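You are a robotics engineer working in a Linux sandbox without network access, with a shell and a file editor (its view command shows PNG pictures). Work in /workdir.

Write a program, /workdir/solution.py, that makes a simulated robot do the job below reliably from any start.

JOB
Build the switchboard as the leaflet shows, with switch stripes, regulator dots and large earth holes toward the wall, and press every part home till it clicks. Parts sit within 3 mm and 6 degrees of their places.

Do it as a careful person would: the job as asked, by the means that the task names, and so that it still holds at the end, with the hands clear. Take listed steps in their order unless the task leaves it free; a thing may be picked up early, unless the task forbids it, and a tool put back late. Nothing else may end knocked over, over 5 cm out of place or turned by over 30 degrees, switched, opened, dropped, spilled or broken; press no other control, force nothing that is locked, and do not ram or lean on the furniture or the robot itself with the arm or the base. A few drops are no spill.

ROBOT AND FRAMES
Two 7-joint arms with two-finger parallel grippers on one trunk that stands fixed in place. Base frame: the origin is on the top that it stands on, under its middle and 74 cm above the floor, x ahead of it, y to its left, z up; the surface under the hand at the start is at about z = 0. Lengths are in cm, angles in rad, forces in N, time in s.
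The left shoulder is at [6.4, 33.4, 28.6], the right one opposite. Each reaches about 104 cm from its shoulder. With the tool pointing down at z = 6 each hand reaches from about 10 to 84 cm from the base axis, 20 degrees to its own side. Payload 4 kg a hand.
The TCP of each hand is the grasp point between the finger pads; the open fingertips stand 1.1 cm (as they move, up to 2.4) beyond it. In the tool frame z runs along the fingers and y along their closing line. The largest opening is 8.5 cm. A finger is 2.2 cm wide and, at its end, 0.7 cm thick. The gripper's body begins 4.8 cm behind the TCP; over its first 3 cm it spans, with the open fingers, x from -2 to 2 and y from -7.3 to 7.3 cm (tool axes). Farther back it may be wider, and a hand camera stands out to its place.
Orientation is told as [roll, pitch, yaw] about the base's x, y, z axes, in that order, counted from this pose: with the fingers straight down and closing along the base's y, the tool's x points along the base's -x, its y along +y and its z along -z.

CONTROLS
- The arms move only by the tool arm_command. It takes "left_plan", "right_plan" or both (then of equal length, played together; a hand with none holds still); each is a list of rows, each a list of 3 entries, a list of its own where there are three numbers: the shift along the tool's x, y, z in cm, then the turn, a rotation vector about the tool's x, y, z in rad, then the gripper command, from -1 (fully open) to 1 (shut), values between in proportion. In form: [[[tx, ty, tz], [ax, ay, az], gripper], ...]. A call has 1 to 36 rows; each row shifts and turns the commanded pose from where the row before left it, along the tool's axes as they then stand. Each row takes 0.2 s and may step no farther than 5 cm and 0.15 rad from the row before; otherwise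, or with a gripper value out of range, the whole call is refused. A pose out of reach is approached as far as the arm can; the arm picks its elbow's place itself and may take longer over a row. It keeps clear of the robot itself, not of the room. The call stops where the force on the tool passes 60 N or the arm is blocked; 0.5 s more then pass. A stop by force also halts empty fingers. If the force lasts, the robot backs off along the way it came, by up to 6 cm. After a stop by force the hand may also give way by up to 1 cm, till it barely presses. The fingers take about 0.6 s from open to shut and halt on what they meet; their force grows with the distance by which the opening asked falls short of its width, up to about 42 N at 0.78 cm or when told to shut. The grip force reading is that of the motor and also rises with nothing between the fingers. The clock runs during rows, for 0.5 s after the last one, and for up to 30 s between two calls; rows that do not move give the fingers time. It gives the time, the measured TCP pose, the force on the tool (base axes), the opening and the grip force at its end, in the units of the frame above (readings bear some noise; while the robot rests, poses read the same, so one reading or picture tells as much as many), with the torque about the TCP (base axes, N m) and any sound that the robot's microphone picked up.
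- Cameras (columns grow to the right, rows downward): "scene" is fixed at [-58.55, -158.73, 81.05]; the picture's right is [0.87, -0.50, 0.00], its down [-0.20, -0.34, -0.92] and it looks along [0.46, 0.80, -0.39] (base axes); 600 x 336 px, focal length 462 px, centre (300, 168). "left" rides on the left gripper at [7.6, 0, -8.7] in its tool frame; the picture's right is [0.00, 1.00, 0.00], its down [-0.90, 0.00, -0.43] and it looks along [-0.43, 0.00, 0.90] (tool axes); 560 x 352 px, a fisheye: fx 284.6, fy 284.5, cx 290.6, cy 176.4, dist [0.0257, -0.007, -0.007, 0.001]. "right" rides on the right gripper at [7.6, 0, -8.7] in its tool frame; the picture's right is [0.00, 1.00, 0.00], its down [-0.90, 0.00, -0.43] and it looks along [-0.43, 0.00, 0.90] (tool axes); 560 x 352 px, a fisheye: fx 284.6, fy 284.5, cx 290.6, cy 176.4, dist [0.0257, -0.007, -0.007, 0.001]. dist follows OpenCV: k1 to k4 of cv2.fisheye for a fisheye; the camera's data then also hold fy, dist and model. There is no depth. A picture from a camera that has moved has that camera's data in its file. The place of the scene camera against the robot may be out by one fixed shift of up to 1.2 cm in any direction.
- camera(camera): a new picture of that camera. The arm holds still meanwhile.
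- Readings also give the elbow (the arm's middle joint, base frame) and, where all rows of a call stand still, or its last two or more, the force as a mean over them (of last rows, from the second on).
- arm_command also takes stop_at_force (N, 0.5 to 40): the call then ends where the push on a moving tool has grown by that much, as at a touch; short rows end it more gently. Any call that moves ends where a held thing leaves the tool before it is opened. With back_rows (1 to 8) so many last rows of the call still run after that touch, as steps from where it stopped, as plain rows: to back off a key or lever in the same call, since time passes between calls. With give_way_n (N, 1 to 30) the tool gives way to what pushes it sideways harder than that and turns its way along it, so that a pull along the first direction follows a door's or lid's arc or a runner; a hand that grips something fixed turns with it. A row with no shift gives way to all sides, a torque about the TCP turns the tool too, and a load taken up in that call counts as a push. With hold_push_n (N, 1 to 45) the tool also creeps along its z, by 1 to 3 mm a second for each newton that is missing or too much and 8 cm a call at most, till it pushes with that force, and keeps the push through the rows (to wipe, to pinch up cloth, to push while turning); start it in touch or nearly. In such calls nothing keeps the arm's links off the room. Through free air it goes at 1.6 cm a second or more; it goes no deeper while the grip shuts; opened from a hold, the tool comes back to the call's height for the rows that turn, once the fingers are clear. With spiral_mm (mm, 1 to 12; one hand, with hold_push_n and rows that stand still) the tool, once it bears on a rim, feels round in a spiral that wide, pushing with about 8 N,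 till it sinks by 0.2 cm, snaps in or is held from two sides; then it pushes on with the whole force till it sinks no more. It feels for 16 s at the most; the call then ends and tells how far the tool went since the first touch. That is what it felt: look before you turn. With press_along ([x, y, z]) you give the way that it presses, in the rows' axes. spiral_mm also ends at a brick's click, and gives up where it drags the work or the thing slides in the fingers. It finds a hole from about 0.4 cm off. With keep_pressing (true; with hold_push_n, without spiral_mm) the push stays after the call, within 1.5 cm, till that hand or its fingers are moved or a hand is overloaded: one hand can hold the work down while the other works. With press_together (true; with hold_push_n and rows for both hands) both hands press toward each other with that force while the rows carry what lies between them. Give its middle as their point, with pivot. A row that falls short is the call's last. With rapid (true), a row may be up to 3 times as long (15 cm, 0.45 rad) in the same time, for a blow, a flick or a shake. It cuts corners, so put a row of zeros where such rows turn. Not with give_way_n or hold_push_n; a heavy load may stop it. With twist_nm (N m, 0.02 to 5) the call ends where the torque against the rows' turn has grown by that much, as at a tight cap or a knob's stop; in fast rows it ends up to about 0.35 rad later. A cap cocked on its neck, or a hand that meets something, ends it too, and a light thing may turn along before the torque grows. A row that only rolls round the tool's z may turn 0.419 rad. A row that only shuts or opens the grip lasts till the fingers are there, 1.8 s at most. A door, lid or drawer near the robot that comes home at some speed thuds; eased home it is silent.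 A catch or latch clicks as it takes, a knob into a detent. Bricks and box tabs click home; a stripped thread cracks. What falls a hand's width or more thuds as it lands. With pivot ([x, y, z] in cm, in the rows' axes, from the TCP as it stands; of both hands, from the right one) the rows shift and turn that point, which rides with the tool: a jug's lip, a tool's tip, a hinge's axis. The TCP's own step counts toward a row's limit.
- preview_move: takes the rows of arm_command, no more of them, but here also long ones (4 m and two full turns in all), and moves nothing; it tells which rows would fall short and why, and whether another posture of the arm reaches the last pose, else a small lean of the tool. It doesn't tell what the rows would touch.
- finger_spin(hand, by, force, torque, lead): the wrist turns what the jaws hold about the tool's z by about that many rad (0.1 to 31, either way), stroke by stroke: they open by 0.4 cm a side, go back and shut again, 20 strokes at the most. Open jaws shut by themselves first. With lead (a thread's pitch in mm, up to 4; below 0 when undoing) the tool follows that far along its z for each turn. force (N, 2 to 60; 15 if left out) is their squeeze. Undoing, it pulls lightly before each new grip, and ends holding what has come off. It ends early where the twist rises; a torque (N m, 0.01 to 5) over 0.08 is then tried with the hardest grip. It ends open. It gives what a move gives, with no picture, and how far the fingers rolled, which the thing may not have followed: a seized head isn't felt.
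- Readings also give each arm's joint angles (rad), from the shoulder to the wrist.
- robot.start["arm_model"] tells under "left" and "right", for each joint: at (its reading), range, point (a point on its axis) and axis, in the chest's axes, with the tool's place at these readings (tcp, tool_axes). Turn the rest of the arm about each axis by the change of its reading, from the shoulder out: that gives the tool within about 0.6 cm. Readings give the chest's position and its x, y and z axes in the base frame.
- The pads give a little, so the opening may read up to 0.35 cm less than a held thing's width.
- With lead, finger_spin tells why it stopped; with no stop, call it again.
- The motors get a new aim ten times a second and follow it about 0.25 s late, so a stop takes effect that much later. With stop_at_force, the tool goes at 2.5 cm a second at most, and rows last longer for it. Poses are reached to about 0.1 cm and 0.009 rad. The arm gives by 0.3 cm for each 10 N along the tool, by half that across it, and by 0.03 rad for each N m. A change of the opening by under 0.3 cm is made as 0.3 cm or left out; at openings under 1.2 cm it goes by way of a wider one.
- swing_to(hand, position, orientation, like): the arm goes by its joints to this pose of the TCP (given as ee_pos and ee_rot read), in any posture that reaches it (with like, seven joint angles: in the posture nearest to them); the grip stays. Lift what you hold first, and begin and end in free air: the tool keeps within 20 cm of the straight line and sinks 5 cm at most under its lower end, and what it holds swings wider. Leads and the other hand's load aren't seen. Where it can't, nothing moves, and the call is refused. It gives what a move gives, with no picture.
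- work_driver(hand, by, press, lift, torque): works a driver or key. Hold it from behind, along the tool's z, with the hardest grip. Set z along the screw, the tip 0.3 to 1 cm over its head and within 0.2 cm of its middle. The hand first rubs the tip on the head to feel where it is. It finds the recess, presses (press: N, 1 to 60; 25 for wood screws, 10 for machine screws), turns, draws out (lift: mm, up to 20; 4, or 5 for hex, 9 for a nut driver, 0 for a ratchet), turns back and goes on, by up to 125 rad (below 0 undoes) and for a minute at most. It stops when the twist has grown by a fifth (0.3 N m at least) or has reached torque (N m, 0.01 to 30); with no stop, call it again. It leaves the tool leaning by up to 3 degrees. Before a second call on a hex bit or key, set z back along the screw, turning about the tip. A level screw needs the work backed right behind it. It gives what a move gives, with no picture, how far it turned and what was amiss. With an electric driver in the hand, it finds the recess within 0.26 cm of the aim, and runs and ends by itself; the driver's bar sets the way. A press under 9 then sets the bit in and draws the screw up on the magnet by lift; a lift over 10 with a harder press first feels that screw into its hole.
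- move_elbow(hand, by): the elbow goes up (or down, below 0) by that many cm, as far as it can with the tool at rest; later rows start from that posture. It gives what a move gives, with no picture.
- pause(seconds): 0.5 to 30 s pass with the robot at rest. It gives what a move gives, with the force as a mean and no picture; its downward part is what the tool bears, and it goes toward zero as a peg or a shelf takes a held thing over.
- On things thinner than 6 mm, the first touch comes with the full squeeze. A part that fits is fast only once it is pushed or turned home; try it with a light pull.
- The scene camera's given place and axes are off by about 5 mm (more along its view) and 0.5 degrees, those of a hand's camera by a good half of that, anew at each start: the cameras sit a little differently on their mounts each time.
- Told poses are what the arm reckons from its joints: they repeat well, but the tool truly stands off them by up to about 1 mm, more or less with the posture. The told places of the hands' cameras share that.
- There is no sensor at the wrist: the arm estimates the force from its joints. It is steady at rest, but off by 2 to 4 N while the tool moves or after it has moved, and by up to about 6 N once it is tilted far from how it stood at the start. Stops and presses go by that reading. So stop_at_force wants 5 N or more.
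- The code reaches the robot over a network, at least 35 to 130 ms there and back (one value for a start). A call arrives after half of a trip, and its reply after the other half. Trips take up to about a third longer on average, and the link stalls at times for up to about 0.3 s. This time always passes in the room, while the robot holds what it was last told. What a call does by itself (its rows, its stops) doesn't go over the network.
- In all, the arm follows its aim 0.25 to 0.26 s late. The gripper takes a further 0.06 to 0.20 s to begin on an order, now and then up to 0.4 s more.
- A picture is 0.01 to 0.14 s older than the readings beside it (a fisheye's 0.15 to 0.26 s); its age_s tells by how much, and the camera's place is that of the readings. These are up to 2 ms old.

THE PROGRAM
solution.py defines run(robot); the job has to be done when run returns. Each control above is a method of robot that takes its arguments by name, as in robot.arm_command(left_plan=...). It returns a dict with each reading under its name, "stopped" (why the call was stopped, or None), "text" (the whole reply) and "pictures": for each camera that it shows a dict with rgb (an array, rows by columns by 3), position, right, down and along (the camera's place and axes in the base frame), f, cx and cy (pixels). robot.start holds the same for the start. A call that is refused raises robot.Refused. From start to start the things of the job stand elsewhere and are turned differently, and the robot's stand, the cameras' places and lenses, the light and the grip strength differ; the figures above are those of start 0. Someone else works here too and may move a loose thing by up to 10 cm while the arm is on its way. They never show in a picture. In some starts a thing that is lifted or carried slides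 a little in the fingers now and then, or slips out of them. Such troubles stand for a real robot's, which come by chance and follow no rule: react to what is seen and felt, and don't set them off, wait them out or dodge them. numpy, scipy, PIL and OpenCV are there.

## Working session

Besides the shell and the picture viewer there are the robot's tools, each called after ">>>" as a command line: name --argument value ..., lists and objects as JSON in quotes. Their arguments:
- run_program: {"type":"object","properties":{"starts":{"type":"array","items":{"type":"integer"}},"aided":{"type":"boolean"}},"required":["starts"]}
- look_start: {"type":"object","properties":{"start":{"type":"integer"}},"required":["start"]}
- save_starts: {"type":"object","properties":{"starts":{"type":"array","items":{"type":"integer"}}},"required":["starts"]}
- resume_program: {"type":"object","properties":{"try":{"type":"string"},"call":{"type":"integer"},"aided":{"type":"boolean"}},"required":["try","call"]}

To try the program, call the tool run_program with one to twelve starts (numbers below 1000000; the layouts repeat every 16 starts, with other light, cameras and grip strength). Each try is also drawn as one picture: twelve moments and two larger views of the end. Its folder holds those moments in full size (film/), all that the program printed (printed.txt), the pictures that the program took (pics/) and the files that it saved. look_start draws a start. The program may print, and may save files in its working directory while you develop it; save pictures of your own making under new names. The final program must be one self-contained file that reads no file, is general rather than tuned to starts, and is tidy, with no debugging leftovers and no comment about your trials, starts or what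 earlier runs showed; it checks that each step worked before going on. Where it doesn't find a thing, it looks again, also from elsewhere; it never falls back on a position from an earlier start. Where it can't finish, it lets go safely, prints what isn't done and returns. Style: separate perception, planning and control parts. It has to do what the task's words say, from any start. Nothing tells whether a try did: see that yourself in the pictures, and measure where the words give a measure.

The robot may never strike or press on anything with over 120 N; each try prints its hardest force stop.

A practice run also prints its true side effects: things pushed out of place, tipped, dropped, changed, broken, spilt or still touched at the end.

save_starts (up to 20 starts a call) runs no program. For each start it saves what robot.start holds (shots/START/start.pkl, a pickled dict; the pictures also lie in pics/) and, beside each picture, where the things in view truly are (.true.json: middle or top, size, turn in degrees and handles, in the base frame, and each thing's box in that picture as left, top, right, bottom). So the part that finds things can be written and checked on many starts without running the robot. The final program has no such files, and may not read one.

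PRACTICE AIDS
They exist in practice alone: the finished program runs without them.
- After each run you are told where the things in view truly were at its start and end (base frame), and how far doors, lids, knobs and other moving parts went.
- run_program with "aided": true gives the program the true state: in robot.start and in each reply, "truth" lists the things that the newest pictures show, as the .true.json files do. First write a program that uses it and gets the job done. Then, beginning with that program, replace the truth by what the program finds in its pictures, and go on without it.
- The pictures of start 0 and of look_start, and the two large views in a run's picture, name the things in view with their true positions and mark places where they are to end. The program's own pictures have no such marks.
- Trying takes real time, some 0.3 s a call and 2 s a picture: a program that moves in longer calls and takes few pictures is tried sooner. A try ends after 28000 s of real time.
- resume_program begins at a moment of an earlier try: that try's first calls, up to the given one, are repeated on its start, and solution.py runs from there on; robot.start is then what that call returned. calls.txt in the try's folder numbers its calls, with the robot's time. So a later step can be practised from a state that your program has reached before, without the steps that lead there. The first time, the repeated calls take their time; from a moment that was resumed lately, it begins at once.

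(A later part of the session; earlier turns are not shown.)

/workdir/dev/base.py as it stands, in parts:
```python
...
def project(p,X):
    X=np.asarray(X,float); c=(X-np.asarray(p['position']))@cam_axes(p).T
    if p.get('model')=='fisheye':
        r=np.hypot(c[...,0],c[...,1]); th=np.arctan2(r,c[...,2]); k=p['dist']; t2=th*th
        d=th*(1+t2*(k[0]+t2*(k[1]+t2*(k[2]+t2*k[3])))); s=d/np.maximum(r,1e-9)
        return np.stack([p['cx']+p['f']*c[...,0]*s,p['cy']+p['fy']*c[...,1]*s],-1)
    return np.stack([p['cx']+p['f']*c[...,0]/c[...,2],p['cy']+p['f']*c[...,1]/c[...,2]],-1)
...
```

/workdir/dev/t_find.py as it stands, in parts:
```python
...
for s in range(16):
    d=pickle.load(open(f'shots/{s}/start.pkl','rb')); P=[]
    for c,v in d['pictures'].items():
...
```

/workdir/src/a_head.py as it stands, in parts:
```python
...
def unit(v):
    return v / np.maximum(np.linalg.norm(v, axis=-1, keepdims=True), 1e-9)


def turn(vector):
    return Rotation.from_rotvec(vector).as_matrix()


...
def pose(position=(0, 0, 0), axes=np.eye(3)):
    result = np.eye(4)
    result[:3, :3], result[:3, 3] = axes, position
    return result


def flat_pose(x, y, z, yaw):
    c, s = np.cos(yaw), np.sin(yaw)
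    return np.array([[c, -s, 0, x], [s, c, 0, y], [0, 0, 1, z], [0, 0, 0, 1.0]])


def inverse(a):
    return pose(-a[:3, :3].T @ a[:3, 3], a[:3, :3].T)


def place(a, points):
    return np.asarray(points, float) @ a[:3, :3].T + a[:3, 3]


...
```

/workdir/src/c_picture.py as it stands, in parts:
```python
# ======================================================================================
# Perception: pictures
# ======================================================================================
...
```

View /workdir/v/b.png

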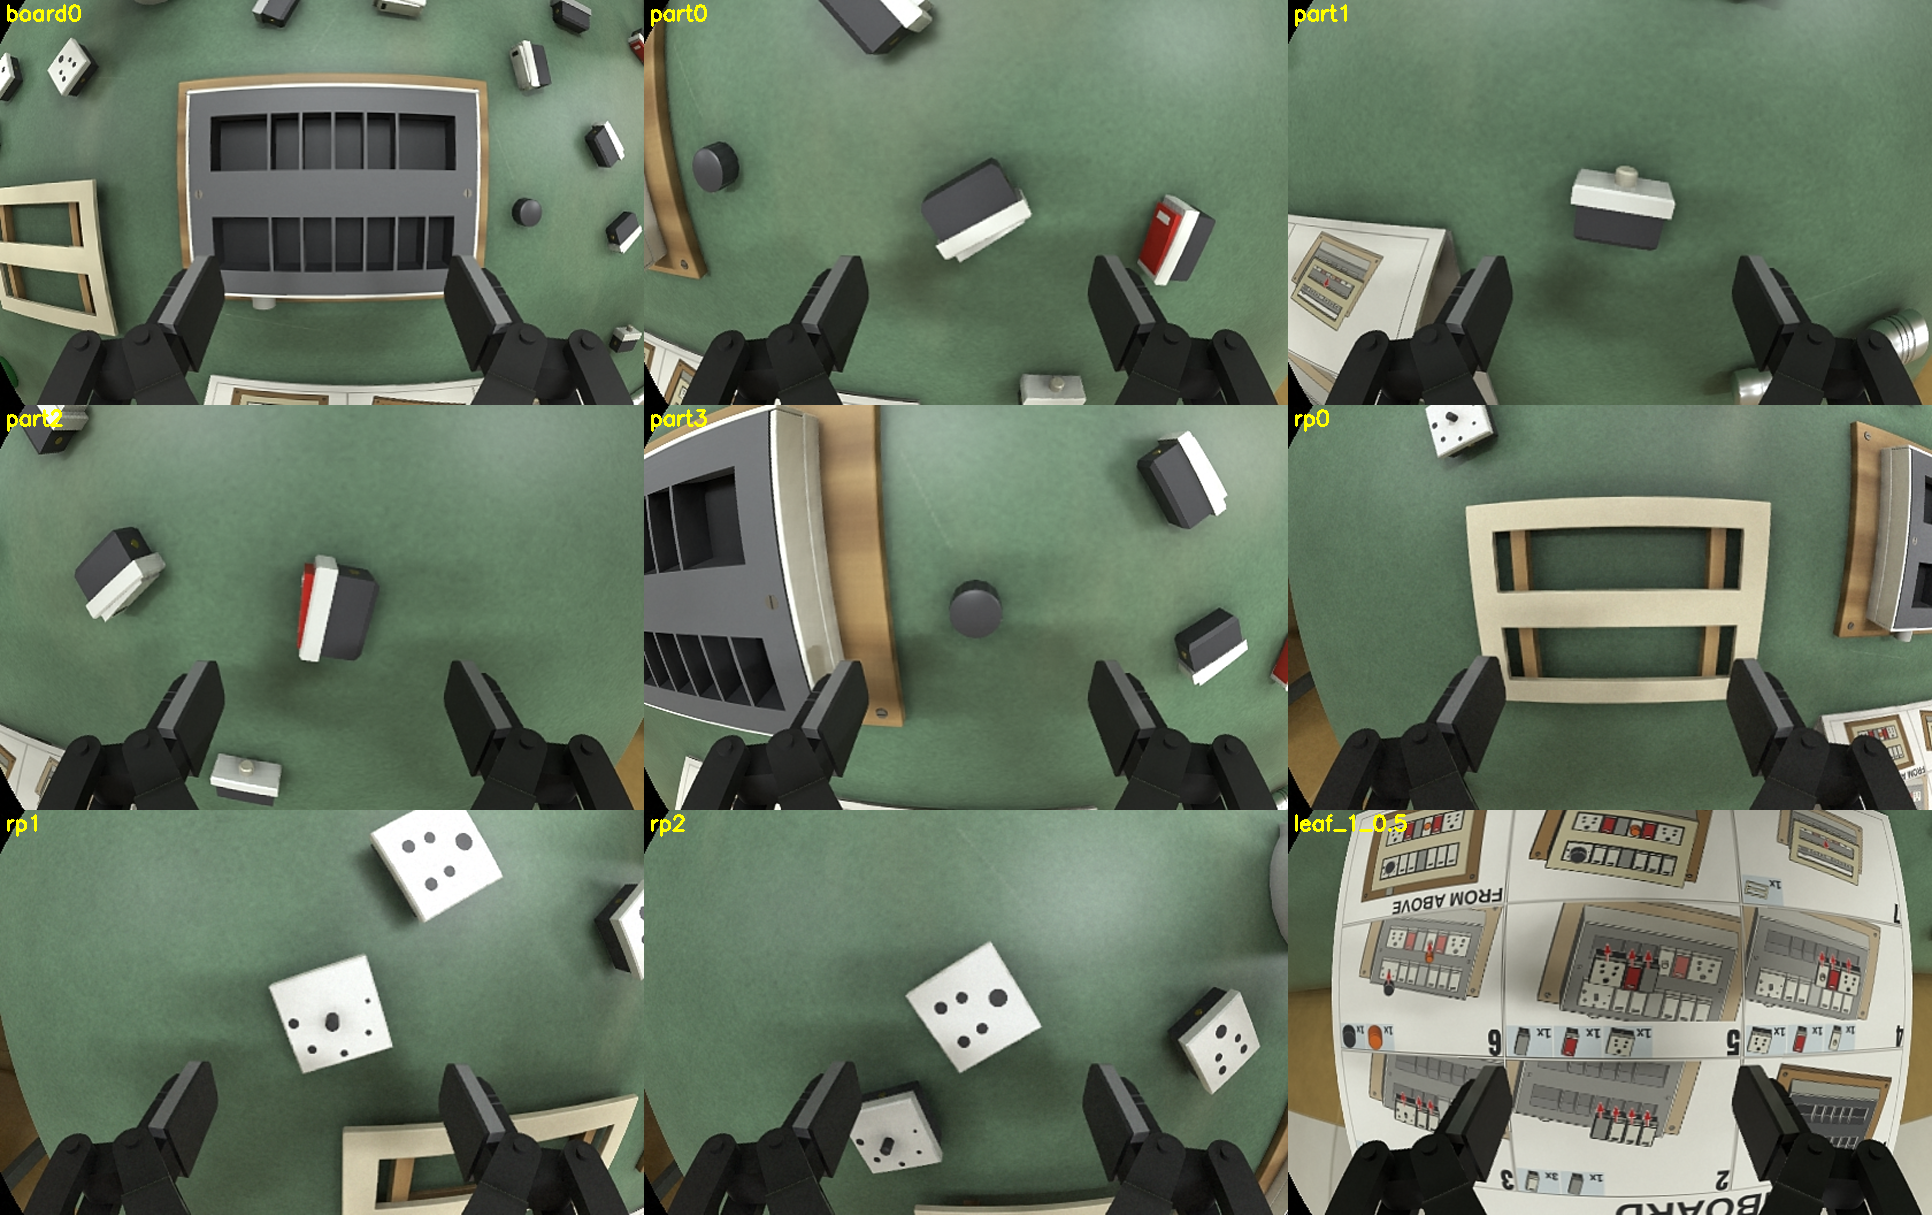

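View /workdir/v/c.png

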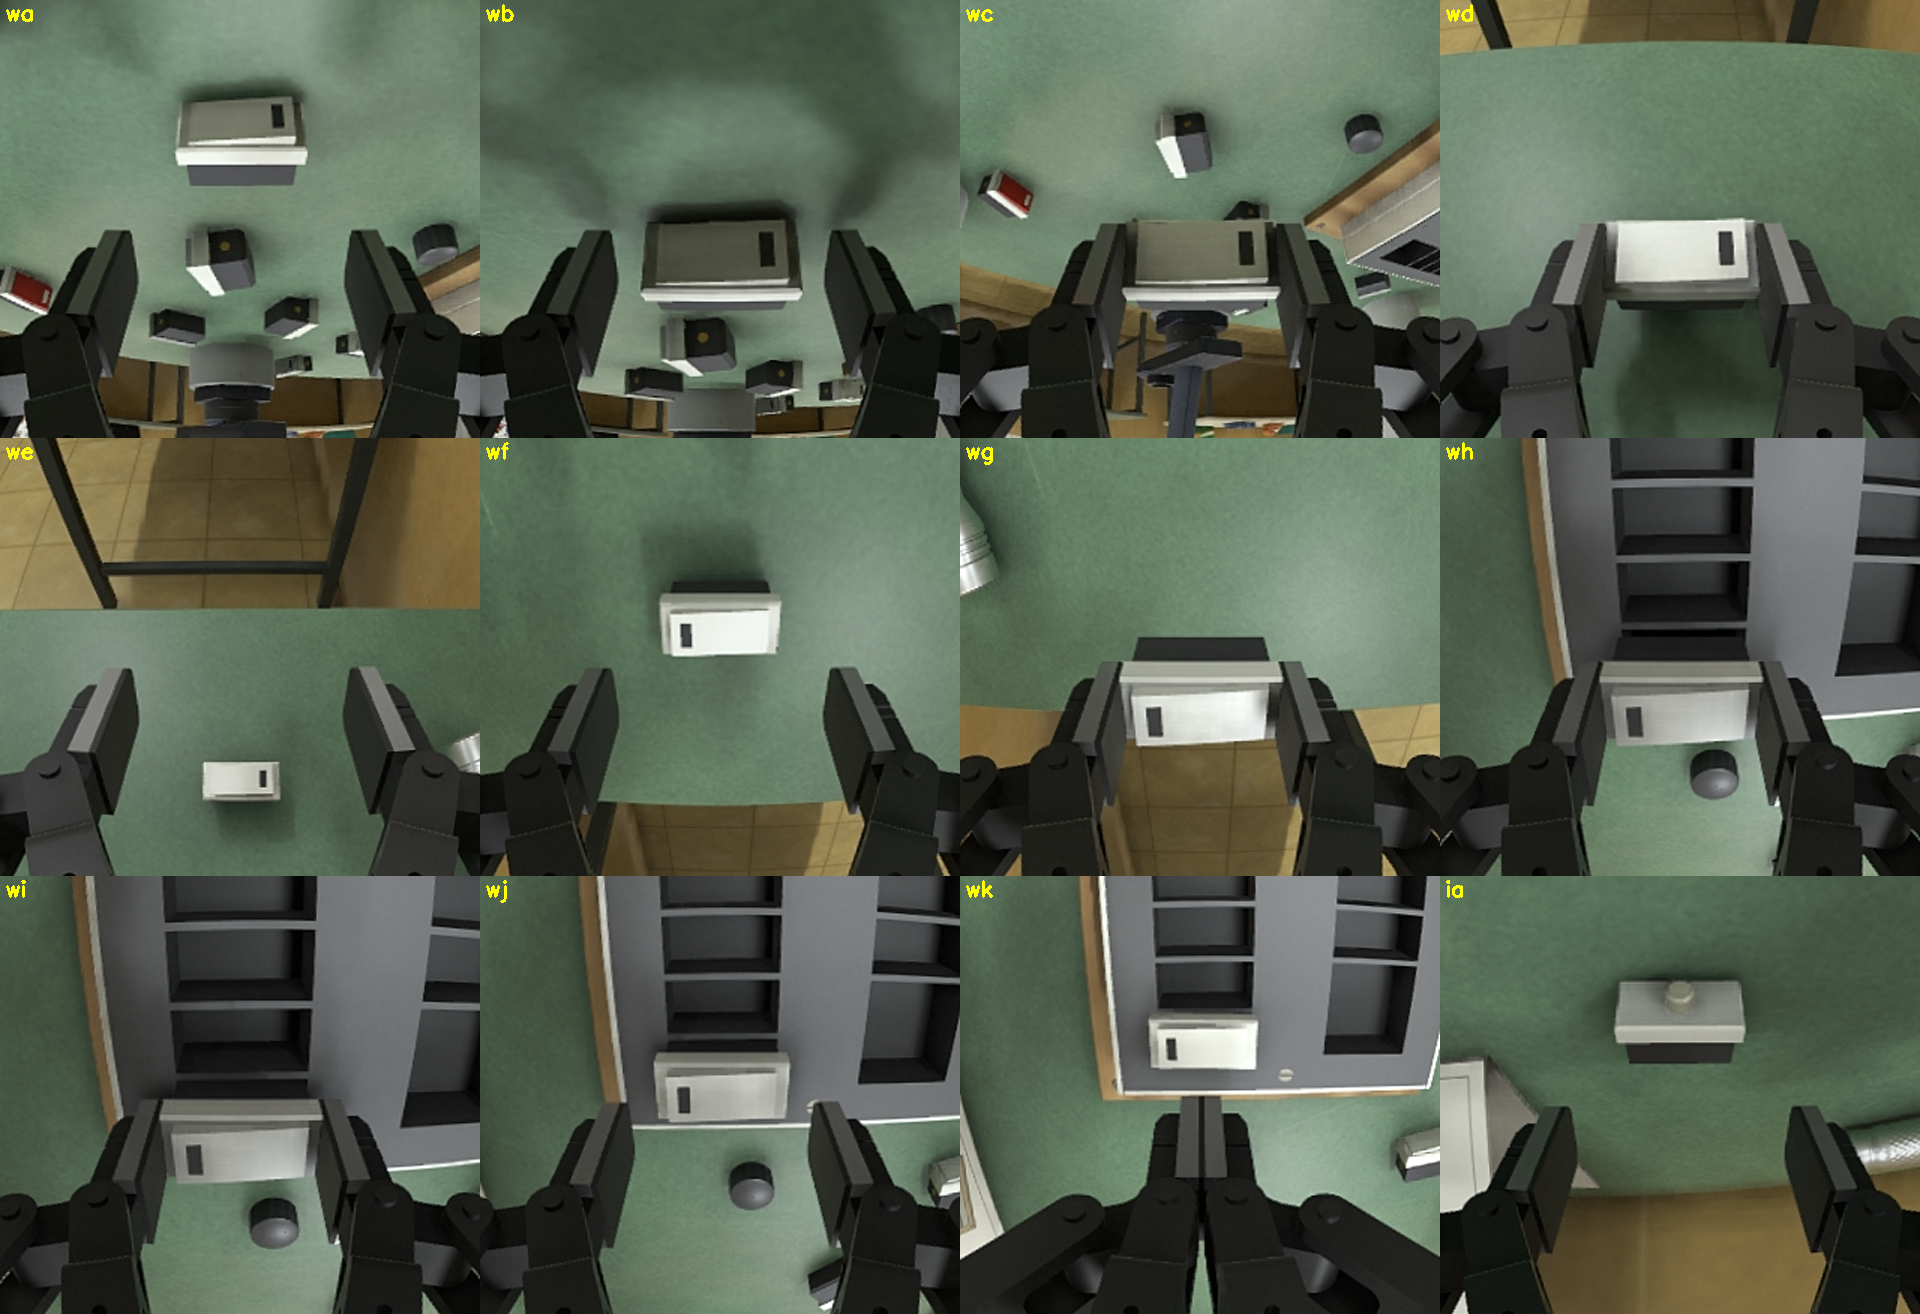

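```bash
cd /workdir; cat > dev/crops.py <<'E'
import sys; sys.path.insert(0,'dev')
from base import *
import glob
T=json.load(open('shots/0/pics/000_scene.true.json'))['things']
best={}
for f in glob.glob('runs/00[3469]_start0/*.pkl')+glob.glob('runs/008_start0/*.pkl'):
    try: rep=pickle.load(open(f,'rb'))
    except: continue
    p=list(rep['pictures'].values())[0]
    if p.get('model')!='fisheye': continue
    for i,t in enumerate(T):
        uv=project(p,t['centre']); d=np.linalg.norm(np.array(t['centre'])-p['position'])
        if 40<uv[0]<520 and 30<uv[1]<(210 if abs(uv[0]-290)>70 else 320): best.setdefault(i,[]).append((d,f,uv))
ims=[]
for i in (3,10,14,11,8):
    for d,f,uv in sorted(best[i],key=lambda a:a[0])[:6]:
        p=list(pickle.load(open(f,'rb'))['pictures'].values())[0]; h=284/d*3.3; s=150/h
        M=np.array([[s,0,150-s*uv[0]],[0,s,150-s*uv[1]]]); im=cv2.warpAffine(p['rgb'][...,::-1].copy(),M,(300,300),flags=cv2.INTER_CUBIC)
        cv2.putText(im,f"{T[i]['name'][:5]} {f[5:8]} {f.split('/')[-1][:-4]} {d:.0f}",(3,15),0,.5,(0,255,255)); ims.append(im)
    while len(ims)%6: ims.append(ims[0]*0)
cv2.imwrite('v/a.png',np.vstack([np.hstack(ims[i:i+6]) for i in range(0,len(ims),6)]))
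E
python3 dev/crops.py; python3 - <<'E'
import json
for s in range(16):
    T=[t for c in ('scene','left','right') for t in json.load(open(f'/workdir/shots/{s}/pics/000_{c}.true.json'))['things']]
    print(s,sorted(set(t['foot_top_z'][0] for t in T)),sorted(set(t['tilt'] for t in T)),len(set((t['name'],tuple(t['centre'])) for t in T)),end=' | ')
E
```

```text
0 [-0.1, 0.0, 1.6] [0, 86] 16 | 1 [-0.1, 0.0, 1.6] [0, 86] 16 | 2 [-0.1, 0.0, 1.6] [0, 86] 16 | 3 [-0.1, 0.0, 1.6] [0, 86] 16 | 4 [-0.1, 0.0, 1.6] [0, 86] 16 | 5 [-0.1, 0.0, 1.6] [0, 86] 16 | 6 [-0.1, 0.0, 1.6] [0, 86] 16 | 7 [-0.1, 0.0, 1.6] [0, 86] 16 | 8 [-0.1, 0.0, 1.6] [0, 86] 16 | 9 [-0.1, 0.0, 1.6] [0, 86] 16 | 10 [-0.1, 0.0, 1.6] [0, 86] 16 | 11 [-0.1, 0.0, 1.6] [0, 86] 16 | 12 [-0.1, 0.0, 1.6] [0, 86] 16 | 13 [-0.1, 0.0, 1.6] [0, 86] 16 | 14 [-0.1, 0.0, 1.6] [0, 86] 16 | 15 [-0.1, 0.0, 1.6] [0, 86] 16 | 
```

View /workdir/v/a.png

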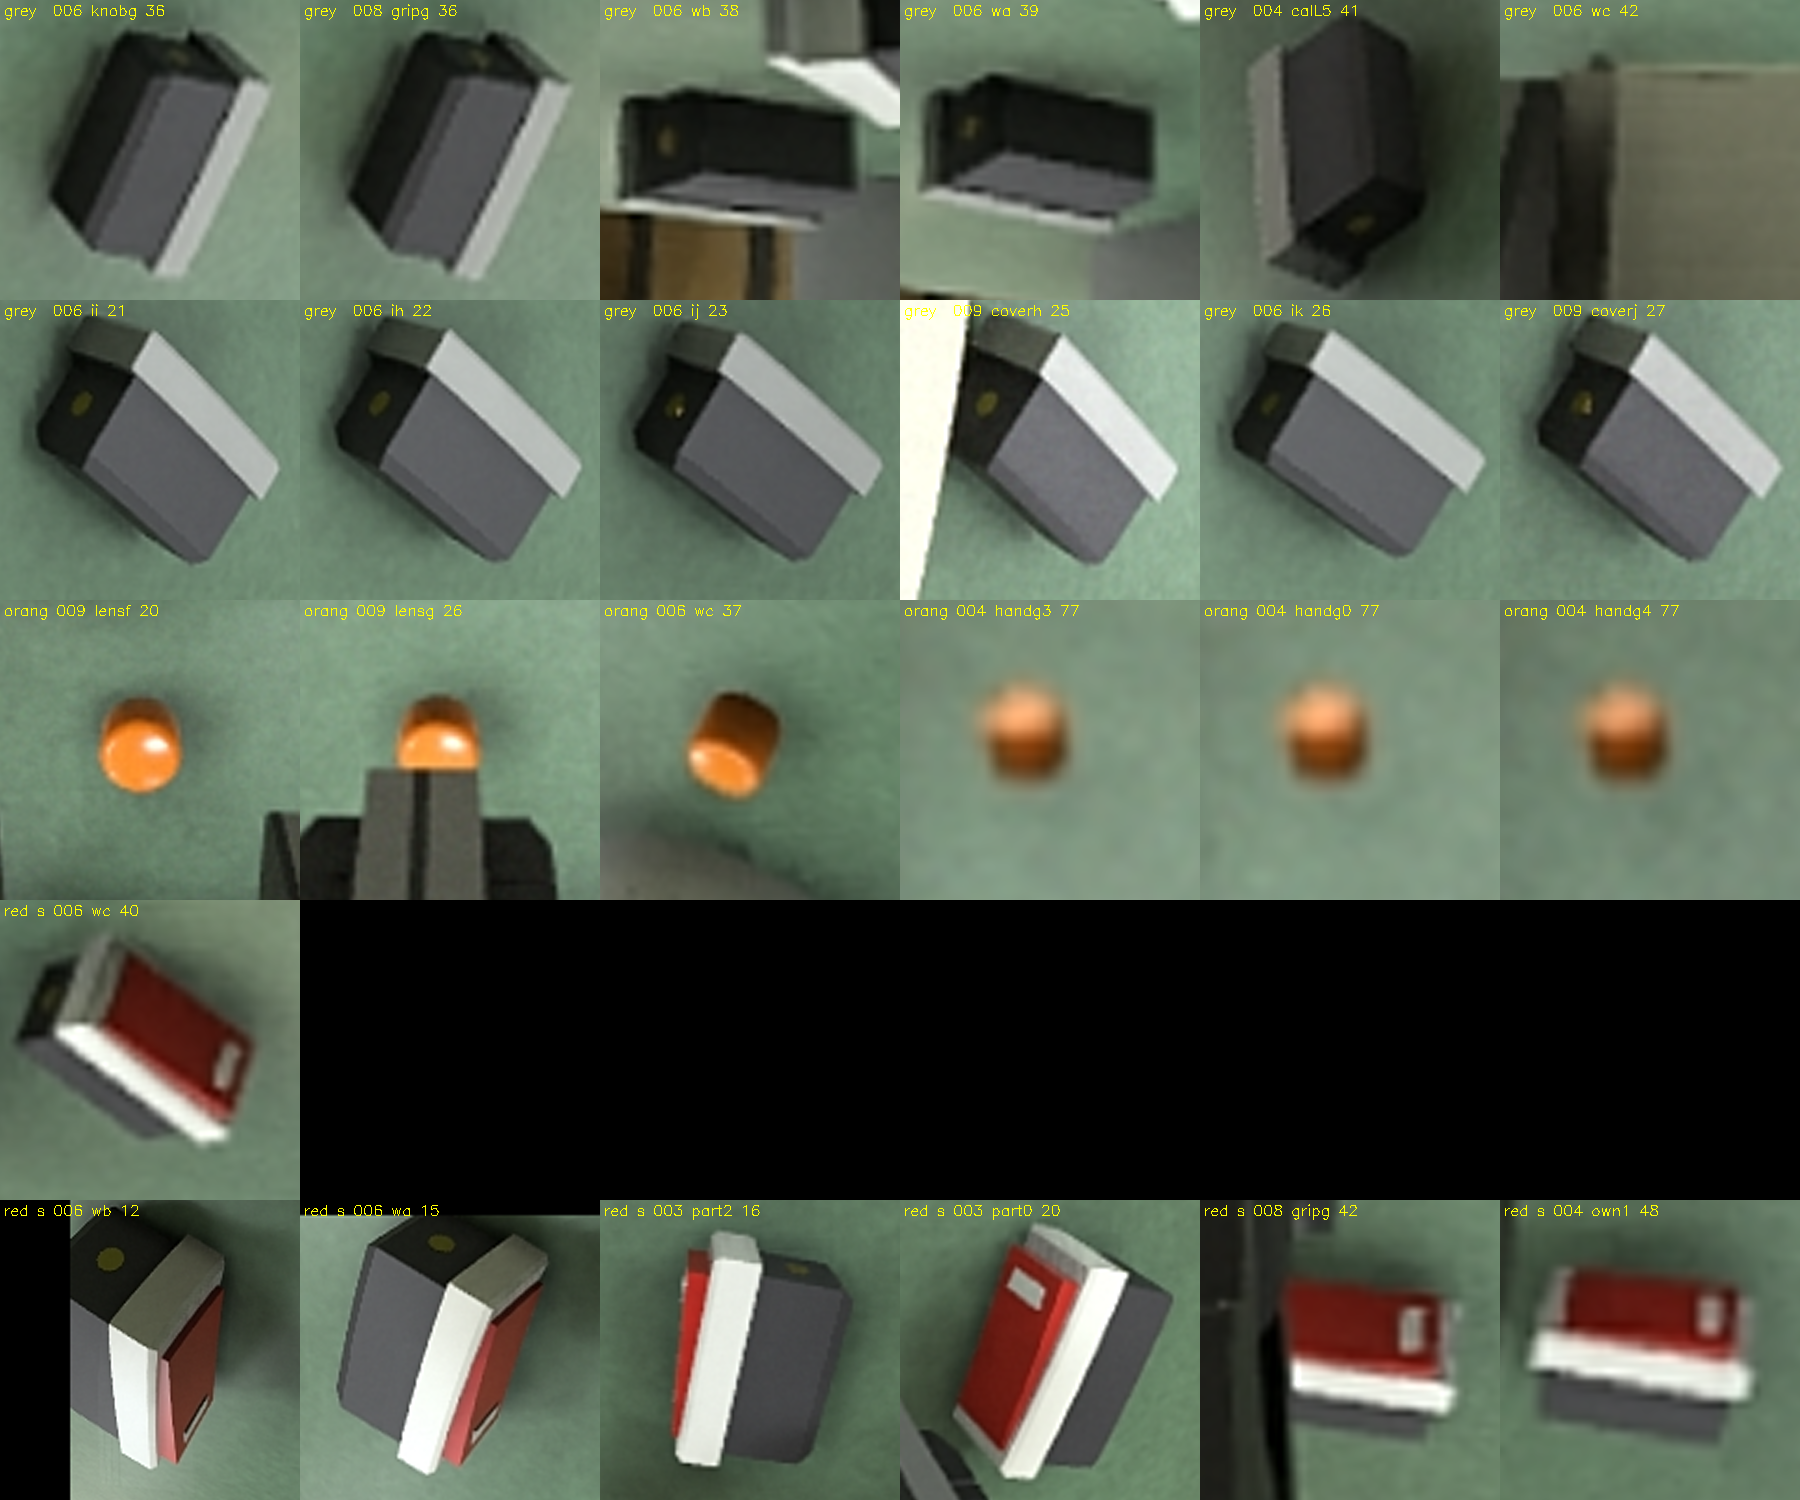

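```bash
cd /workdir; cat > dev/pole.py <<'E'
import sys; sys.path.insert(0,'dev')
from base import *
import glob
P=[]
for s in range(16):
    d=pickle.load(open(f'shots/{s}/start.pkl','rb'))
    for c,p in d['pictures'].items():
        uv=project(p,[-3,0,8]); D=np.linalg.norm(np.array([-3,0,8])-p['position'])
        if 20<uv[0]<540 and 20<uv[1]<330: P.append((c=='scene',D,f'{s}{c}',p))
for f in glob.glob('runs/00[3469]_start0/*.pkl'):
    p=list(pickle.load(open(f,'rb'))['pictures'].values())[0]
    uv=project(p,[-3,0,8]); D=np.linalg.norm(np.array([-3,0,8])-p['position'])
    if 20<uv[0]<540 and 20<uv[1]<330 and p.get('model')=='fisheye': P.append((False,D,f[5:8]+f.split('/')[-1],p))
P.sort(key=lambda a:a[:2]); hand=[a for a in P if not a[0]]; sc=[a for a in P if a[0]]
print(len(hand),[(a[2],np.round(a[3]['position']).tolist()) for a in sc])
ims=[]
for _,D,n,p in hand[:12]+sc[::3][:6]:
    uv=project(p,[-4,0,14]); s=150/(p['f']/D*(24 if D<100 else 40)); 
    M=np.array([[s,0,150-s*uv[0]],[0,s,150-s*uv[1]]]); im=cv2.warpAffine(p['rgb'][...,::-1].copy(),M,(300,300),flags=cv2.INTER_CUBIC)
    def line(X,c): cv2.polylines(im,[((project(p,X)@M[:,:2].T+M[:,2])).astype(np.int32)],False,c,1)
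    a=np.linspace(0,6.29,30)
    line(np.c_[5*np.cos(a),5*np.sin(a),0*a]+[-3,0,0],(0,0,255))
    for z in (0,10,20,30): line(np.c_[np.linspace(-10,0,5),0*a[:5],z+0*a[:5]],(0,255,255))
    line(np.c_[0*a,0*a,a*5],(255,255,0))
    cv2.putText(im,f"{n} {np.round(p['position']).astype(int)}",(3,15),0,.5,(0,255,255)); ims.append(im)
while len(ims)%6: ims.append(ims[0]*0)
cv2.imwrite('v/a.png',np.vstack([np.hstack(ims[i:i+6]) for i in range(0,len(ims),6)]))
E
python3 dev/pole.py
```

```text
12 [('1scene', [-31.0, -5.0, 92.0]), ('11scene', [-29.0, -6.0, 93.0]), ('7scene', [-42.0, -14.0, 87.0]), ('8scene', [45.0, 111.0, 67.0]), ('6scene', [48.0, 115.0, 64.0]), ('3scene', [63.0, -95.0, 88.0]), ('9scene', [85.0, -93.0, 74.0]), ('4scene', [80.0, 98.0, 75.0]), ('5scene', [73.0, 101.0, 90.0]), ('14scene', [71.0, -116.0, 71.0]), ('15scene', [-87.0, -10.0, 134.0]), ('10scene', [126.0, -53.0, 73.0]), ('2scene', [58.0, 138.0, 100.0]), ('0scene', [-59.0, -159.0, 81.0]), ('12scene', [106.0, -153.0, 120.0])]
```

View /workdir/v/a.png

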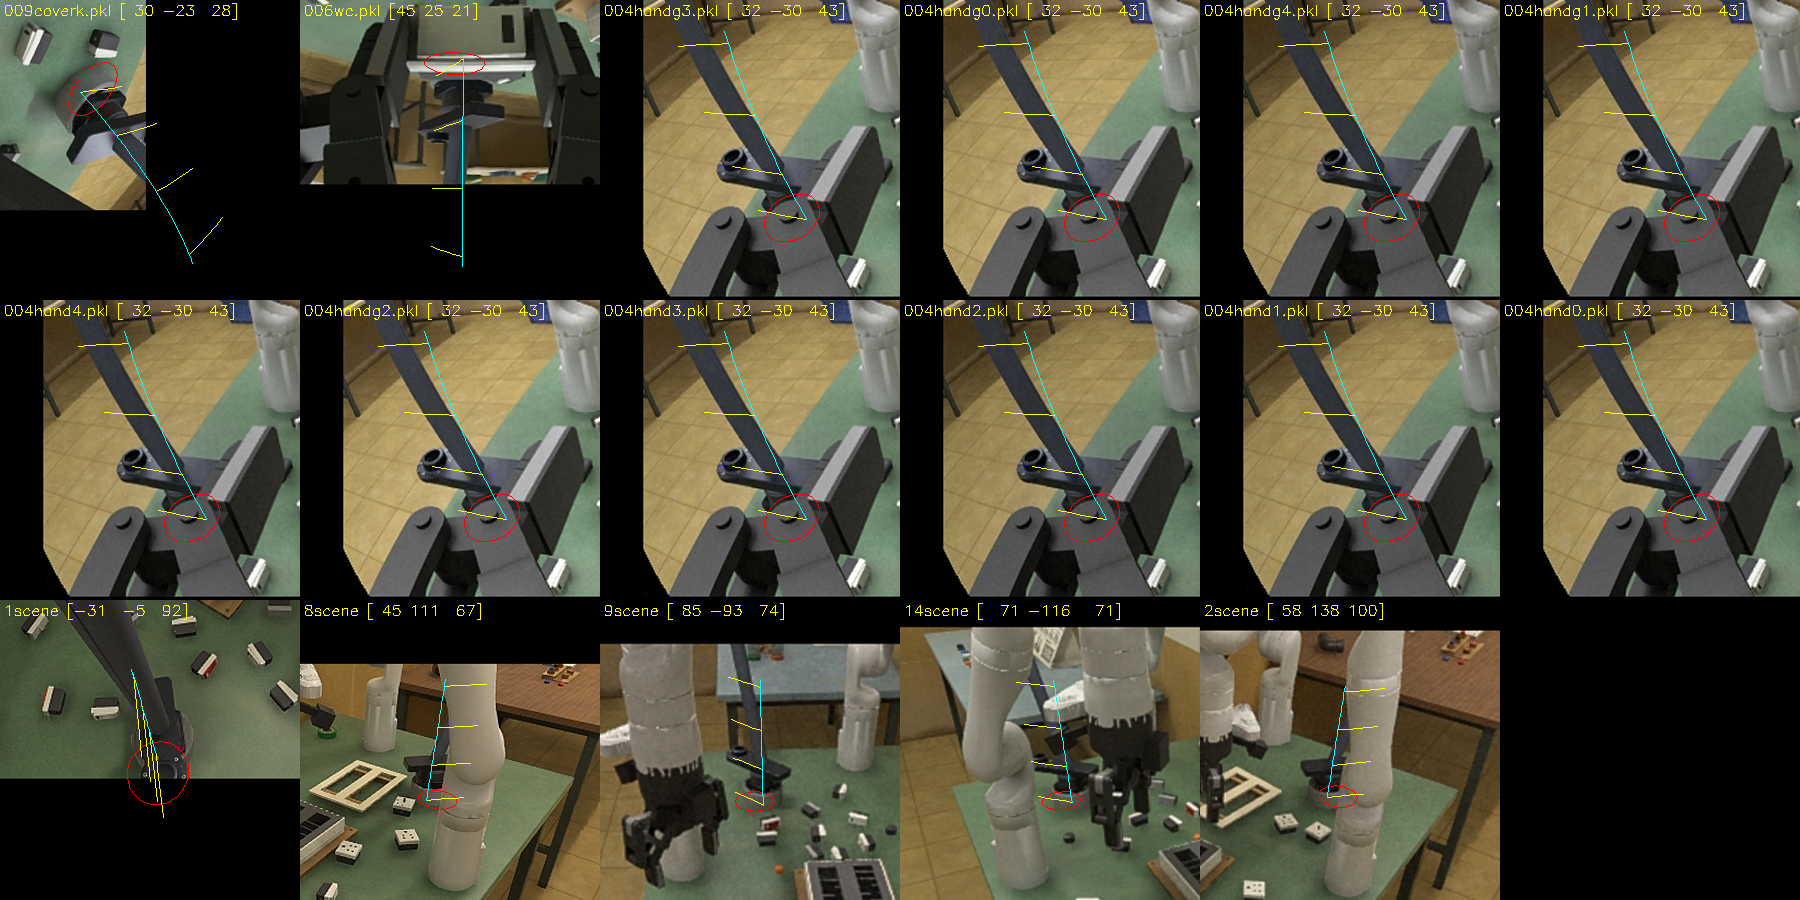

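```bash
cd /workdir; cat > src/b_product.py <<'E'


# ======================================================================================
# The product
# ======================================================================================
# A part's frame has its origin under its foot, z out of its face and y toward the end
# that belongs at the wall. The board's frame lies on its top, with y toward the wall.

TABLE, DARK, WHITE, GREY, RED, ORANGE = range(6)


def oblong(width, length, z, y=0.0):
    corners = np.array([[-1, -1], [1, -1], [1, 1], [-1, 1]]) * [width / 2, length / 2] + [0, y]
    return np.column_stack([corners, np.broadcast_to(z, 4)])


def disc(diameter, z, x=0.0, y=0.0):
    angle = (np.arange(16) + 0.5) * np.pi / 8
    radius = diameter / 2
    return np.column_stack([x + radius * np.cos(angle), y + radius * np.sin(angle), np.full(16, z)])


class Shape:
    """A stack of convex solids, each given as (material, rings of corners, marks on top).

    Faces that look alike form one patch; patch 0 is the background.
    """

    def __init__(self, *solids):
        faces, self.materials = [], [TABLE]

        def add_patch(polygons, material, span):
            faces.extend((polygon, len(self.materials), span) for polygon in polygons)
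            self.materials.append(material)

        for material, rings, marks in solids:
            span = rings[0][:, 2].min(), rings[-1][:, 2].max()
            add_patch([rings[0][::-1]], material, span)
            for low, high in zip(rings, rings[1:]):
                sides = [np.array([low[i - 1], low[i], high[i], high[i - 1]]) for i in range(len(low))]
                for group in [sides] if len(sides) > 4 else [[side] for side in sides]:
                    add_patch(group, material, span)
            add_patch([rings[-1]], material, span)
            for mark_material, ring in marks:
                add_patch([ring], mark_material, span)
        polygons, self.patches, self.spans = zip(*faces)
        self.patches, self.spans, self.materials = map(np.array, (self.patches, self.spans, self.materials))
        self.corners = np.concatenate(polygons)
        ends = np.cumsum([len(polygon) for polygon in polygons])
        self.faces = [np.arange(end - len(polygon), end) for polygon, end in zip(polygons, ends)]
        self.next_corner = np.concatenate([np.roll(face, -1) for face in self.faces])
        self.face_of_corner = np.repeat(np.arange(len(polygons)), [len(face) for face in self.faces])
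        self.normals = np.array([unit(np.cross(p[1] - p[0], p[2] - p[1])) for p in polygons])
        self.middles = np.array([polygon.mean(0) for polygon in polygons])
        self.low, self.high = self.corners.min(0), self.corners.max(0)
        self.centre = (self.low + self.high) / 2

    def facing(self, eye):
        return ((eye - self.middles) * self.normals).sum(1) > 0

    def resting(self, down):
        """The pose on a level surface after tipping onto the side in this direction."""
        planes = ConvexHull(self.corners).equations
        rate = planes[:, :3] @ down
        way = -(planes[:, :3] @ self.centre + planes[:, 3]) / np.where(rate > 1e-6, rate, np.nan)
        plane = planes[np.nanargmin(way)]
        hinge = unit(np.cross(down, -Z)) if abs(down[2]) < 0.5 else Y
        rough = turn(hinge * np.arccos(-down[2]))
        axes = turn(np.cross(rough @ plane[:3], -Z)) @ rough
        return pose([*-(axes @ self.centre)[:2], -plane[3]], axes)


@dataclass(eq=False)
class Kind:
    """What is known about one sort of part."""
    name: str
    family: str
    shape: Shape
    symmetry: int           # turns about z that look alike; 0 for a round part
    grip_height: float      # where the pads hold it
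    press_height: float     # where the fingertips press it
    press_opening: float = 0.0

    def __post_init__(self):
        sides = [X] if self.symmetry == 0 else [X, Y] if self.symmetry == 2 else [X, -X, Y, -Y]
        self.rests = [self.shape.resting(down) for down in [-Z, *sides, Z]]


FACE = 2.9


def module(width, plate, marks=(), *extras):
    body = [oblong(width - 0.85, 3.4, 0), oblong(width - 0.25, 4.0, 0.3), oblong(width - 0.25, 4.0, 2.05)]
    return Shape((DARK, body, ()), (plate, [oblong(width, 4.5, 2.05), oblong(width, 4.5, FACE)], marks), *extras)


def switch(name, rocker, stripe):
    def sloped(ring):
        return ring + np.outer(0.33 + 0.085 * ring[:, 1], Z)

    foot = oblong(1.7, 3.8, FACE)
    solid = rocker, [foot, sloped(foot)], [(stripe, sloped(oblong(0.9, 0.4, FACE, 1.25)))]
    return Kind(name, "narrow", module(2.2, WHITE, (), solid), 1, 2.47, FACE + 0.33)


def stud(material, diameter, height, z=FACE):
    return material, [disc(diameter, z), disc(diameter, z + height)], ()


def dots(*spots):
    return [(DARK, disc(diameter, FACE, x, y)) for x, y, diameter in spots]


WHITE_SWITCH = switch("white switch", WHITE, DARK)
RED_SWITCH = switch("red switch", RED, WHITE)
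BLANK = Kind("blank", "narrow", module(2.2, GREY), 2, 2.47, FACE)
INDICATOR = Kind("indicator", "narrow", module(2.2, WHITE, (), stud(WHITE, 0.95, 0.7)), 2, 2.47, FACE, 1.8)
OUTLET = Kind("outlet", "wide", module(4.5, WHITE, dots(
    (0, 1.15, 0.85), (-0.55, -0.1, 0.5), (0.55, -0.1, 0.5), (-0.8, -1.0, 0.6), (0.8, -1.0, 0.6))), 1, 2.47, FACE)
REGULATOR = Kind("regulator", "wide", module(4.5, WHITE, dots(*[
    (1.65 * np.sin(angle), 1.65 * np.cos(angle), 0.35 + 0.07 * angle) for angle in np.linspace(-1.9, 1.9, 5)]),
    stud(DARK, 0.6, 1.0)), 1, 2.47, FACE, 1.8)
LENS = Kind("lens", "cap", Shape(stud(ORANGE, 1.7, 1.4, 0)), 0, 0.95, 1.4)
KNOB = Kind("regulator grip", "cap", Shape(stud(DARK, 2.7, 1.6, 0)), 0, 1.05, 1.6)
SMALL_KINDS = [WHITE_SWITCH, RED_SWITCH, BLANK, INDICATOR, OUTLET, REGULATOR, LENS, KNOB]
E
cat > src/c_picture.py <<'E'


# ======================================================================================
# Perception: pictures
# ======================================================================================

@dataclass
class Picture:
    """A picture with its projection. The camera's frame is right, down, along."""
    rgb: np.ndarray
    usable: np.ndarray
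    frame: np.ndarray
    focal: np.ndarray
    centre: np.ndarray
    fisheye: np.ndarray = None

    @staticmethod
    def from_reply(data, mount=np.eye(4)):
        rgb = np.asarray(data["rgb"], np.float32)
        axes = Rotation.from_matrix(np.array([data["right"], data["down"], data["along"]], float).T)
        picture = Picture(rgb, np.ones(rgb.shape[:2], np.uint8), pose(data["position"], axes.as_matrix()) @ mount,
                          np.array([data["f"], data.get("fy", data["f"])], float), np.array([data["cx"], data["cy"]]))
        if data.get("model") == "fisheye":
            picture.fisheye = np.r_[np.array(data["dist"], float)[::-1], 1]
            picture.usable[:] = 0
            cv2.circle(picture.usable, tuple(picture.centre.astype(int).tolist()), 312, 1, -1)
        return picture

    @property
    def eye(self):
        return self.frame[:3, 3]

    def project(self, points, frame=None):
        frame = self.frame if frame is None else frame
        local = (points - frame[:3, 3]) @ frame[:3, :3]
        if self.fisheye is None:
            return self.centre + self.focal * local[..., :2] / np.maximum(local[..., 2:], 1e-3)
        radius = np.maximum(np.hypot(local[..., 0], local[..., 1]), 1e-9)
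        angle = np.minimum(np.arctan2(radius, local[..., 2]), 1.45)
        bent = angle * np.polyval(self.fisheye, angle * angle)
        return self.centre + self.focal * local[..., :2] * (bent / radius)[..., None]

    def rays(self, pixels):
        flat = (np.asarray(pixels, float) - self.centre) / self.focal
        if self.fisheye is None:
            return np.concatenate([flat, np.ones_like(flat[..., :1])], -1) @ self.frame[:3, :3].T
        angle = bent = np.maximum(np.linalg.norm(flat, axis=-1, keepdims=True), 1e-9)
        for _ in range(4):
            angle = bent / np.polyval(self.fisheye, angle * angle)
        return np.concatenate([flat * np.sin(angle) / bent, np.cos(angle)], -1) @ self.frame[:3, :3].T

    def on_plane(self, pixels, height):
        rays = self.rays(pixels)
        return self.eye + rays * (height - self.eye[2]) / np.minimum(rays[..., 2:], -1e-3)

    def shows(self, pixels):
        return sample(self.usable, pixels, cv2.INTER_NEAREST) > 0

    def close_up(self, point, radius, scale=None):
        """The neighbourhood of a point as a plain camera aimed at it would see it; scale is in px per cm."""
        distance = np.linalg.norm(point - self.eye)
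        native = self.focal[0] / distance
        scale = scale or float(np.clip(native, 9, 24))
        along = (point - self.eye) / distance
        right = unit(np.cross(self.frame[:3, 1], along))
        half = int(radius * scale)
        view = Picture(None, None, pose(self.eye, np.column_stack([right, np.cross(along, right), along])),
                       np.full(2, scale * distance), np.full(2, float(half)))
        steps = np.arange(2 * half + 1)
        pixels = self.project(self.eye + view.rays(np.dstack(np.meshgrid(steps, steps))))
        smooth = cv2.GaussianBlur(self.rgb, (0, 0), 0.4 * native / scale) if native > 1.4 * scale else self.rgb
        view.rgb = np.maximum(sample(smooth, pixels, cv2.INTER_CUBIC, cv2.BORDER_REPLICATE), 0)
        view.usable = sample(self.usable, pixels, cv2.INTER_NEAREST)
        return view

    def paint_box(self, image, box, value, margin=0.0):
        corners = box.corners(margin)
        first, second = np.triu_indices(8, 1)
        share = np.linspace(0, 1, 9)[:, None, None]
        points = (corners[first] * share + corners[second] * (1 - share)).reshape(-1, 3)
        points = points[(points - self.eye) @ self.frame[:3, 2] > 0.5]
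        if len(points) > 2:
            hull = cv2.convexHull(np.clip(self.project(points), -3000, 3000).round().astype(np.int32))
            cv2.fillConvexPoly(image, hull, value)

    def hide(self, boxes, margin=0.0):
        for box in boxes:
            self.paint_box(self.usable, box, 0, margin)

    def labels(self, shape, at):
        """For each pixel the patch of the shape that it shows, with the shape at this pose."""
        image = np.zeros(self.usable.shape, np.uint8)
        corners = np.clip(self.project(place(at, shape.corners)), -2000, 2000)
        corners = (corners * 16).round().astype(np.int32)
        eye = place(inverse(at), self.eye)
        depth = np.maximum(shape.spans[:, 0] - eye[2], eye[2] - shape.spans[:, 1])
        order = np.argsort(-depth, kind="stable")
        for face in order[shape.facing(eye)[order]]:
            cv2.fillConvexPoly(image, corners[shape.faces[face]], int(shape.patches[face]), cv2.LINE_8, 4)
        return image


def sample(image, pixels, method=cv2.INTER_LINEAR, border=cv2.BORDER_CONSTANT):
    flat = np.clip(pixels, -1e4, 1e4).astype(np.float32).reshape(-1, 2)
    values = cv2.remap(image, np.resize(flat, (len(flat) // 1000 + 1, 1000, 2)), None, method, borderMode=border)
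    return values.reshape((-1,) + image.shape[2:])[:len(flat)].reshape(pixels.shape[:-1] + image.shape[2:])


def colour_features(rgb):
    """Log brightness, and the red and blue shares against green."""
    logs = np.log(rgb + 6.0)
    return np.stack([logs.mean(-1), logs[..., 0] - logs[..., 1], logs[..., 2] - logs[..., 1]], -1)


def ramp(value, zero, one):
    return np.clip((value - zero) / (one - zero), 0, 1)


def greenness(features):
    """How much greener than grey a colour is; low for wood, floor and all parts."""
    red, blue = features[..., 1], features[..., 2]
    return np.minimum(-(red + blue) / 2, 0.06 - 1.2 * red)


def peak(response, steps):
    """The place and height of each row's maximum, between the samples."""
    rows = np.arange(len(response))
    best = np.clip(response.argmax(1), 1, len(steps) - 2)
    before, top, after = response[rows, best - 1], response[rows, best], response[rows, best + 1]
    between = np.clip(0.5 * (before - after) / np.minimum(before - 2 * top + after, -1e-6), -1, 1)
    return steps[best] + between * (steps[1] - steps[0]), np.where(top >= np.maximum(before, after), top, 0)


def edge_pixels(picture, points, along, frame=None):
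    """Pixels of points on edges, with each edge's normal in the picture."""
    pixels = picture.project(points, frame)
    tangents = unit(picture.project(points + 0.01 * along, frame) - pixels)
    return pixels, np.column_stack([-tangents[:, 1], tangents[:, 0]])


def profiles(image, pixels, normals, steps):
    """The picture's values across edges, averaged along them a little."""
    across = pixels[:, None] + steps[:, None] * normals[:, None]
    along = np.column_stack([normals[:, 1], -normals[:, 0]])[:, None]
    return sum(sample(image, across + side * along, cv2.INTER_CUBIC) for side in (-1, 0, 1)) / 3
E
cat > dev/lib.py <<'E'
import os,pickle,json,glob,time,sys
os.chdir('/workdir')
for _f in sorted(glob.glob('src/[a-z]_*.py')): exec(compile(open(_f).read(),_f,'exec'))
np.set_printoptions(precision=2,suppress=True,linewidth=170)
NAMES={'white switch module':WHITE_SWITCH,'red switch module':RED_SWITCH,'grey blank module':BLANK,'indicator module':INDICATOR,'outlet module':OUTLET,'regulator module':REGULATOR,'orange lens':LENS,'regulator grip':KNOB}
def truth_of(s):
    T={}
    for c in ['scene','left','right']:
        for th in json.load(open(f'shots/{s}/pics/000_{c}.true.json'))['things']: T[(th['name'],tuple(th['centre']))]=th
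    return list(T.values())
def true_pose(t,side=2):
    k=NAMES[t['name']]; r=k.rests[0] if t['tilt']<20 else k.shape.resting(X if side==1 else -X)
    return k,flat_pose(t['centre'][0],t['centre'][1],0,np.radians(t['yaw']))@r
def tool_of(d,c): return pose(d[c+'_ee_pos'],Rotation.from_euler('xyz',d[c+'_ee_rot']).as_matrix()@POINTING_DOWN)
def shot(run,name):
    rep=pickle.load(open(glob.glob(f'runs/{run:03d}_*')[0]+f'/{name}.pkl','rb')); return Picture.from_reply(list(rep['pictures'].values())[0]),rep
def overlay(view,shape,at,size=300,text=''):
    f=size/view.rgb.shape[0]; big=Picture(None,np.ones((size,size),np.uint8),view.frame,view.focal*f,(view.centre+.5)*f-.5)
    im=cv2.resize(np.clip(view.rgb,0,255).astype(np.uint8)[...,::-1],(size,size),interpolation=cv2.INTER_CUBIC); im=(255*(im/255.)**.75).astype(np.uint8)
    im[cv2.resize(view.usable,(size,size),interpolation=cv2.INTER_NEAREST)==0,0]=160
    if shape is not None:
        l=big.labels(shape,at); e=(l!=np.roll(l,1,0))|(l!=np.roll(l,1,1)); im[e]=im[e]*.4+np.array([0,153,153])
    cv2.putText(im,text,(3,13),0,.42,(0,255,255)); return im
def sheet(ims,cols=6,out='v/a.png'):
    ims=list(ims)
    while len(ims)%cols: ims.append(ims[0]*0)
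    cv2.imwrite(out,np.vstack([np.hstack(ims[i:i+cols]) for i in range(0,len(ims),cols)]))
E
cat > src/d_fit.py <<'E'


# ======================================================================================
# Perception: fitting the parts' shapes
# ======================================================================================

def patch_colours(view, shape, labels):
    count = len(shape.materials)
    inner = cv2.erode(labels, np.ones((3, 3))) == cv2.dilate(labels, np.ones((3, 3)))
    weights = (view.usable * np.where(inner, 1.0, 0.02)).ravel()
    sums = [np.bincount(labels.ravel(), weights * view.rgb[..., channel].ravel(), count) for channel in range(3)]
    return np.column_stack(sums) / (np.bincount(labels.ravel(), weights, count)[:, None] + 1e-6)


def match_edges(view, shape, at, reach):
    """Seeks the shape's visible edges in the view, up to reach pixels from where they should be.

    Gives points of the shape, their edges' normals, where they were found, and how clearly.
    """
    labels = view.labels(shape, at)
    colours = patch_colours(view, shape, labels)
    first = np.flatnonzero(shape.facing(place(inverse(at), view.eye))[shape.face_of_corner])
    lines = shape.corners[shape.next_corner[first]] - shape.corners[first]
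    counts = np.ceil(np.linalg.norm(lines, axis=1) / 0.3).astype(int)
    edge = np.repeat(np.arange(len(first)), counts)
    share = (np.arange(len(edge)) - (np.cumsum(counts) - counts)[edge] + 0.5) / counts[edge]
    points = shape.corners[first[edge]] + lines[edge] * share[:, None]
    pixels, normals = edge_pixels(view, place(at, points), unit(lines[edge]) @ at[:3, :3].T)
    inside, outside = (sample(labels, pixels + side * normals, cv2.INTER_NEAREST) for side in (-1.3, 1.3))
    keep = (inside == shape.patches[shape.face_of_corner[first[edge]]]) & (outside < inside)
    keep &= view.shows(pixels + 2 * normals) & view.shows(pixels - 2 * normals)
    points, pixels, normals, inside, outside = (a[keep] for a in (points, pixels, normals, inside, outside))
    if not len(points):
        return points, normals, pixels, np.zeros(0)
    steps = np.arange(-reach - 1.5, reach + 1.6, 0.5)
    values = profiles(view.rgb, pixels, normals, steps)
    contrast = np.where(outside[:, None] == 0, values[:, -2:].mean(1), colours[outside]) - colours[inside]
    response = ((values[:, 4:] - values[:, :-4]) * unit(contrast)[:, None]).sum(-1)
    offsets, strength = peak(response * (1 - 0.4 * (steps[2:-2] / (reach + 0.5)) ** 2), steps[2:-2])
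    clarity = ramp(np.minimum(strength, np.linalg.norm(contrast, axis=1)), 6, 40)
    return points, normals, pixels + offsets[:, None] * normals, clarity


def refine(view, shape, start, axes, freedom, reaches=(3, 2, 1.5, 1.5)):
    """Moves the shape until its edges meet the view's.

    freedom tells how far it may be off along and about these axes, which go through its centre.
    """
    pivot = pose(place(start, shape.centre), axes)
    free = np.flatnonzero(freedom)
    spread = np.asarray(freedom, float)[free]

    def moved(amounts):
        change = np.zeros(6)
        change[free] = amounts * spread
        return pivot @ pose(change[:3], turn(change[3:])) @ inverse(pivot) @ start

    amounts = np.zeros(len(free))
    for reach in reaches:
        points, normals, found, clarity = match_edges(view, shape, moved(amounts), reach)

        def misses(trial):
            return ((view.project(place(moved(trial), points)) - found) * normals).sum(1)

        miss = misses(amounts)
        slopes = np.column_stack([(misses(amounts + step) - miss) / 0.01 for step in 0.01 * np.eye(len(free))])
        step = np.zeros(len(free))
        for softness in reach * np.array([1, 0.6, 0.4, 0.3]):
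            weighted = slopes.T * clarity / (1 + ((miss + slopes @ step) / softness) ** 2)
            step = -np.linalg.solve(weighted @ slopes + np.eye(len(free)), weighted @ miss + amounts)
        amounts = amounts + step
    return moved(amounts)
E
cat > dev/t1.py <<'E'
exec(open('/workdir/dev/lib.py').read())
T=truth_of(0); ims=[]
for run,n in [(3,'part0'),(3,'part1'),(3,'part2'),(3,'part3'),(3,'rp1'),(3,'rp2'),(6,'wa'),(6,'wb'),(6,'ia'),(6,'ii'),(9,'lensf'),(6,'knobf')]:
    p,rep=shot(run,n)
    for t in T:
        if t['name'] not in NAMES: continue
        c=np.array(t['centre']); uv=p.project(c); d=np.linalg.norm(c-p.eye)
        if d<23 and 50<uv[0]<510 and 30<uv[1]<230:
            k,at=true_pose(t); v=p.close_up(c,3.4)
            t0=time.time(); a=refine(v,k.shape,at,np.eye(3),[.5,.5,.2,0,0,.1],(7,5,3,2,1.5,1.5)); dt=time.time()-t0
            ims.append(overlay(v,k.shape,a,380,f"{n} {k.name} {a[:3,3]-at[:3,3]}"))
print(dt,len(ims)); sheet(ims,5)
E
python3 dev/t1.py
```

```text
0.007954597473144531 19
```

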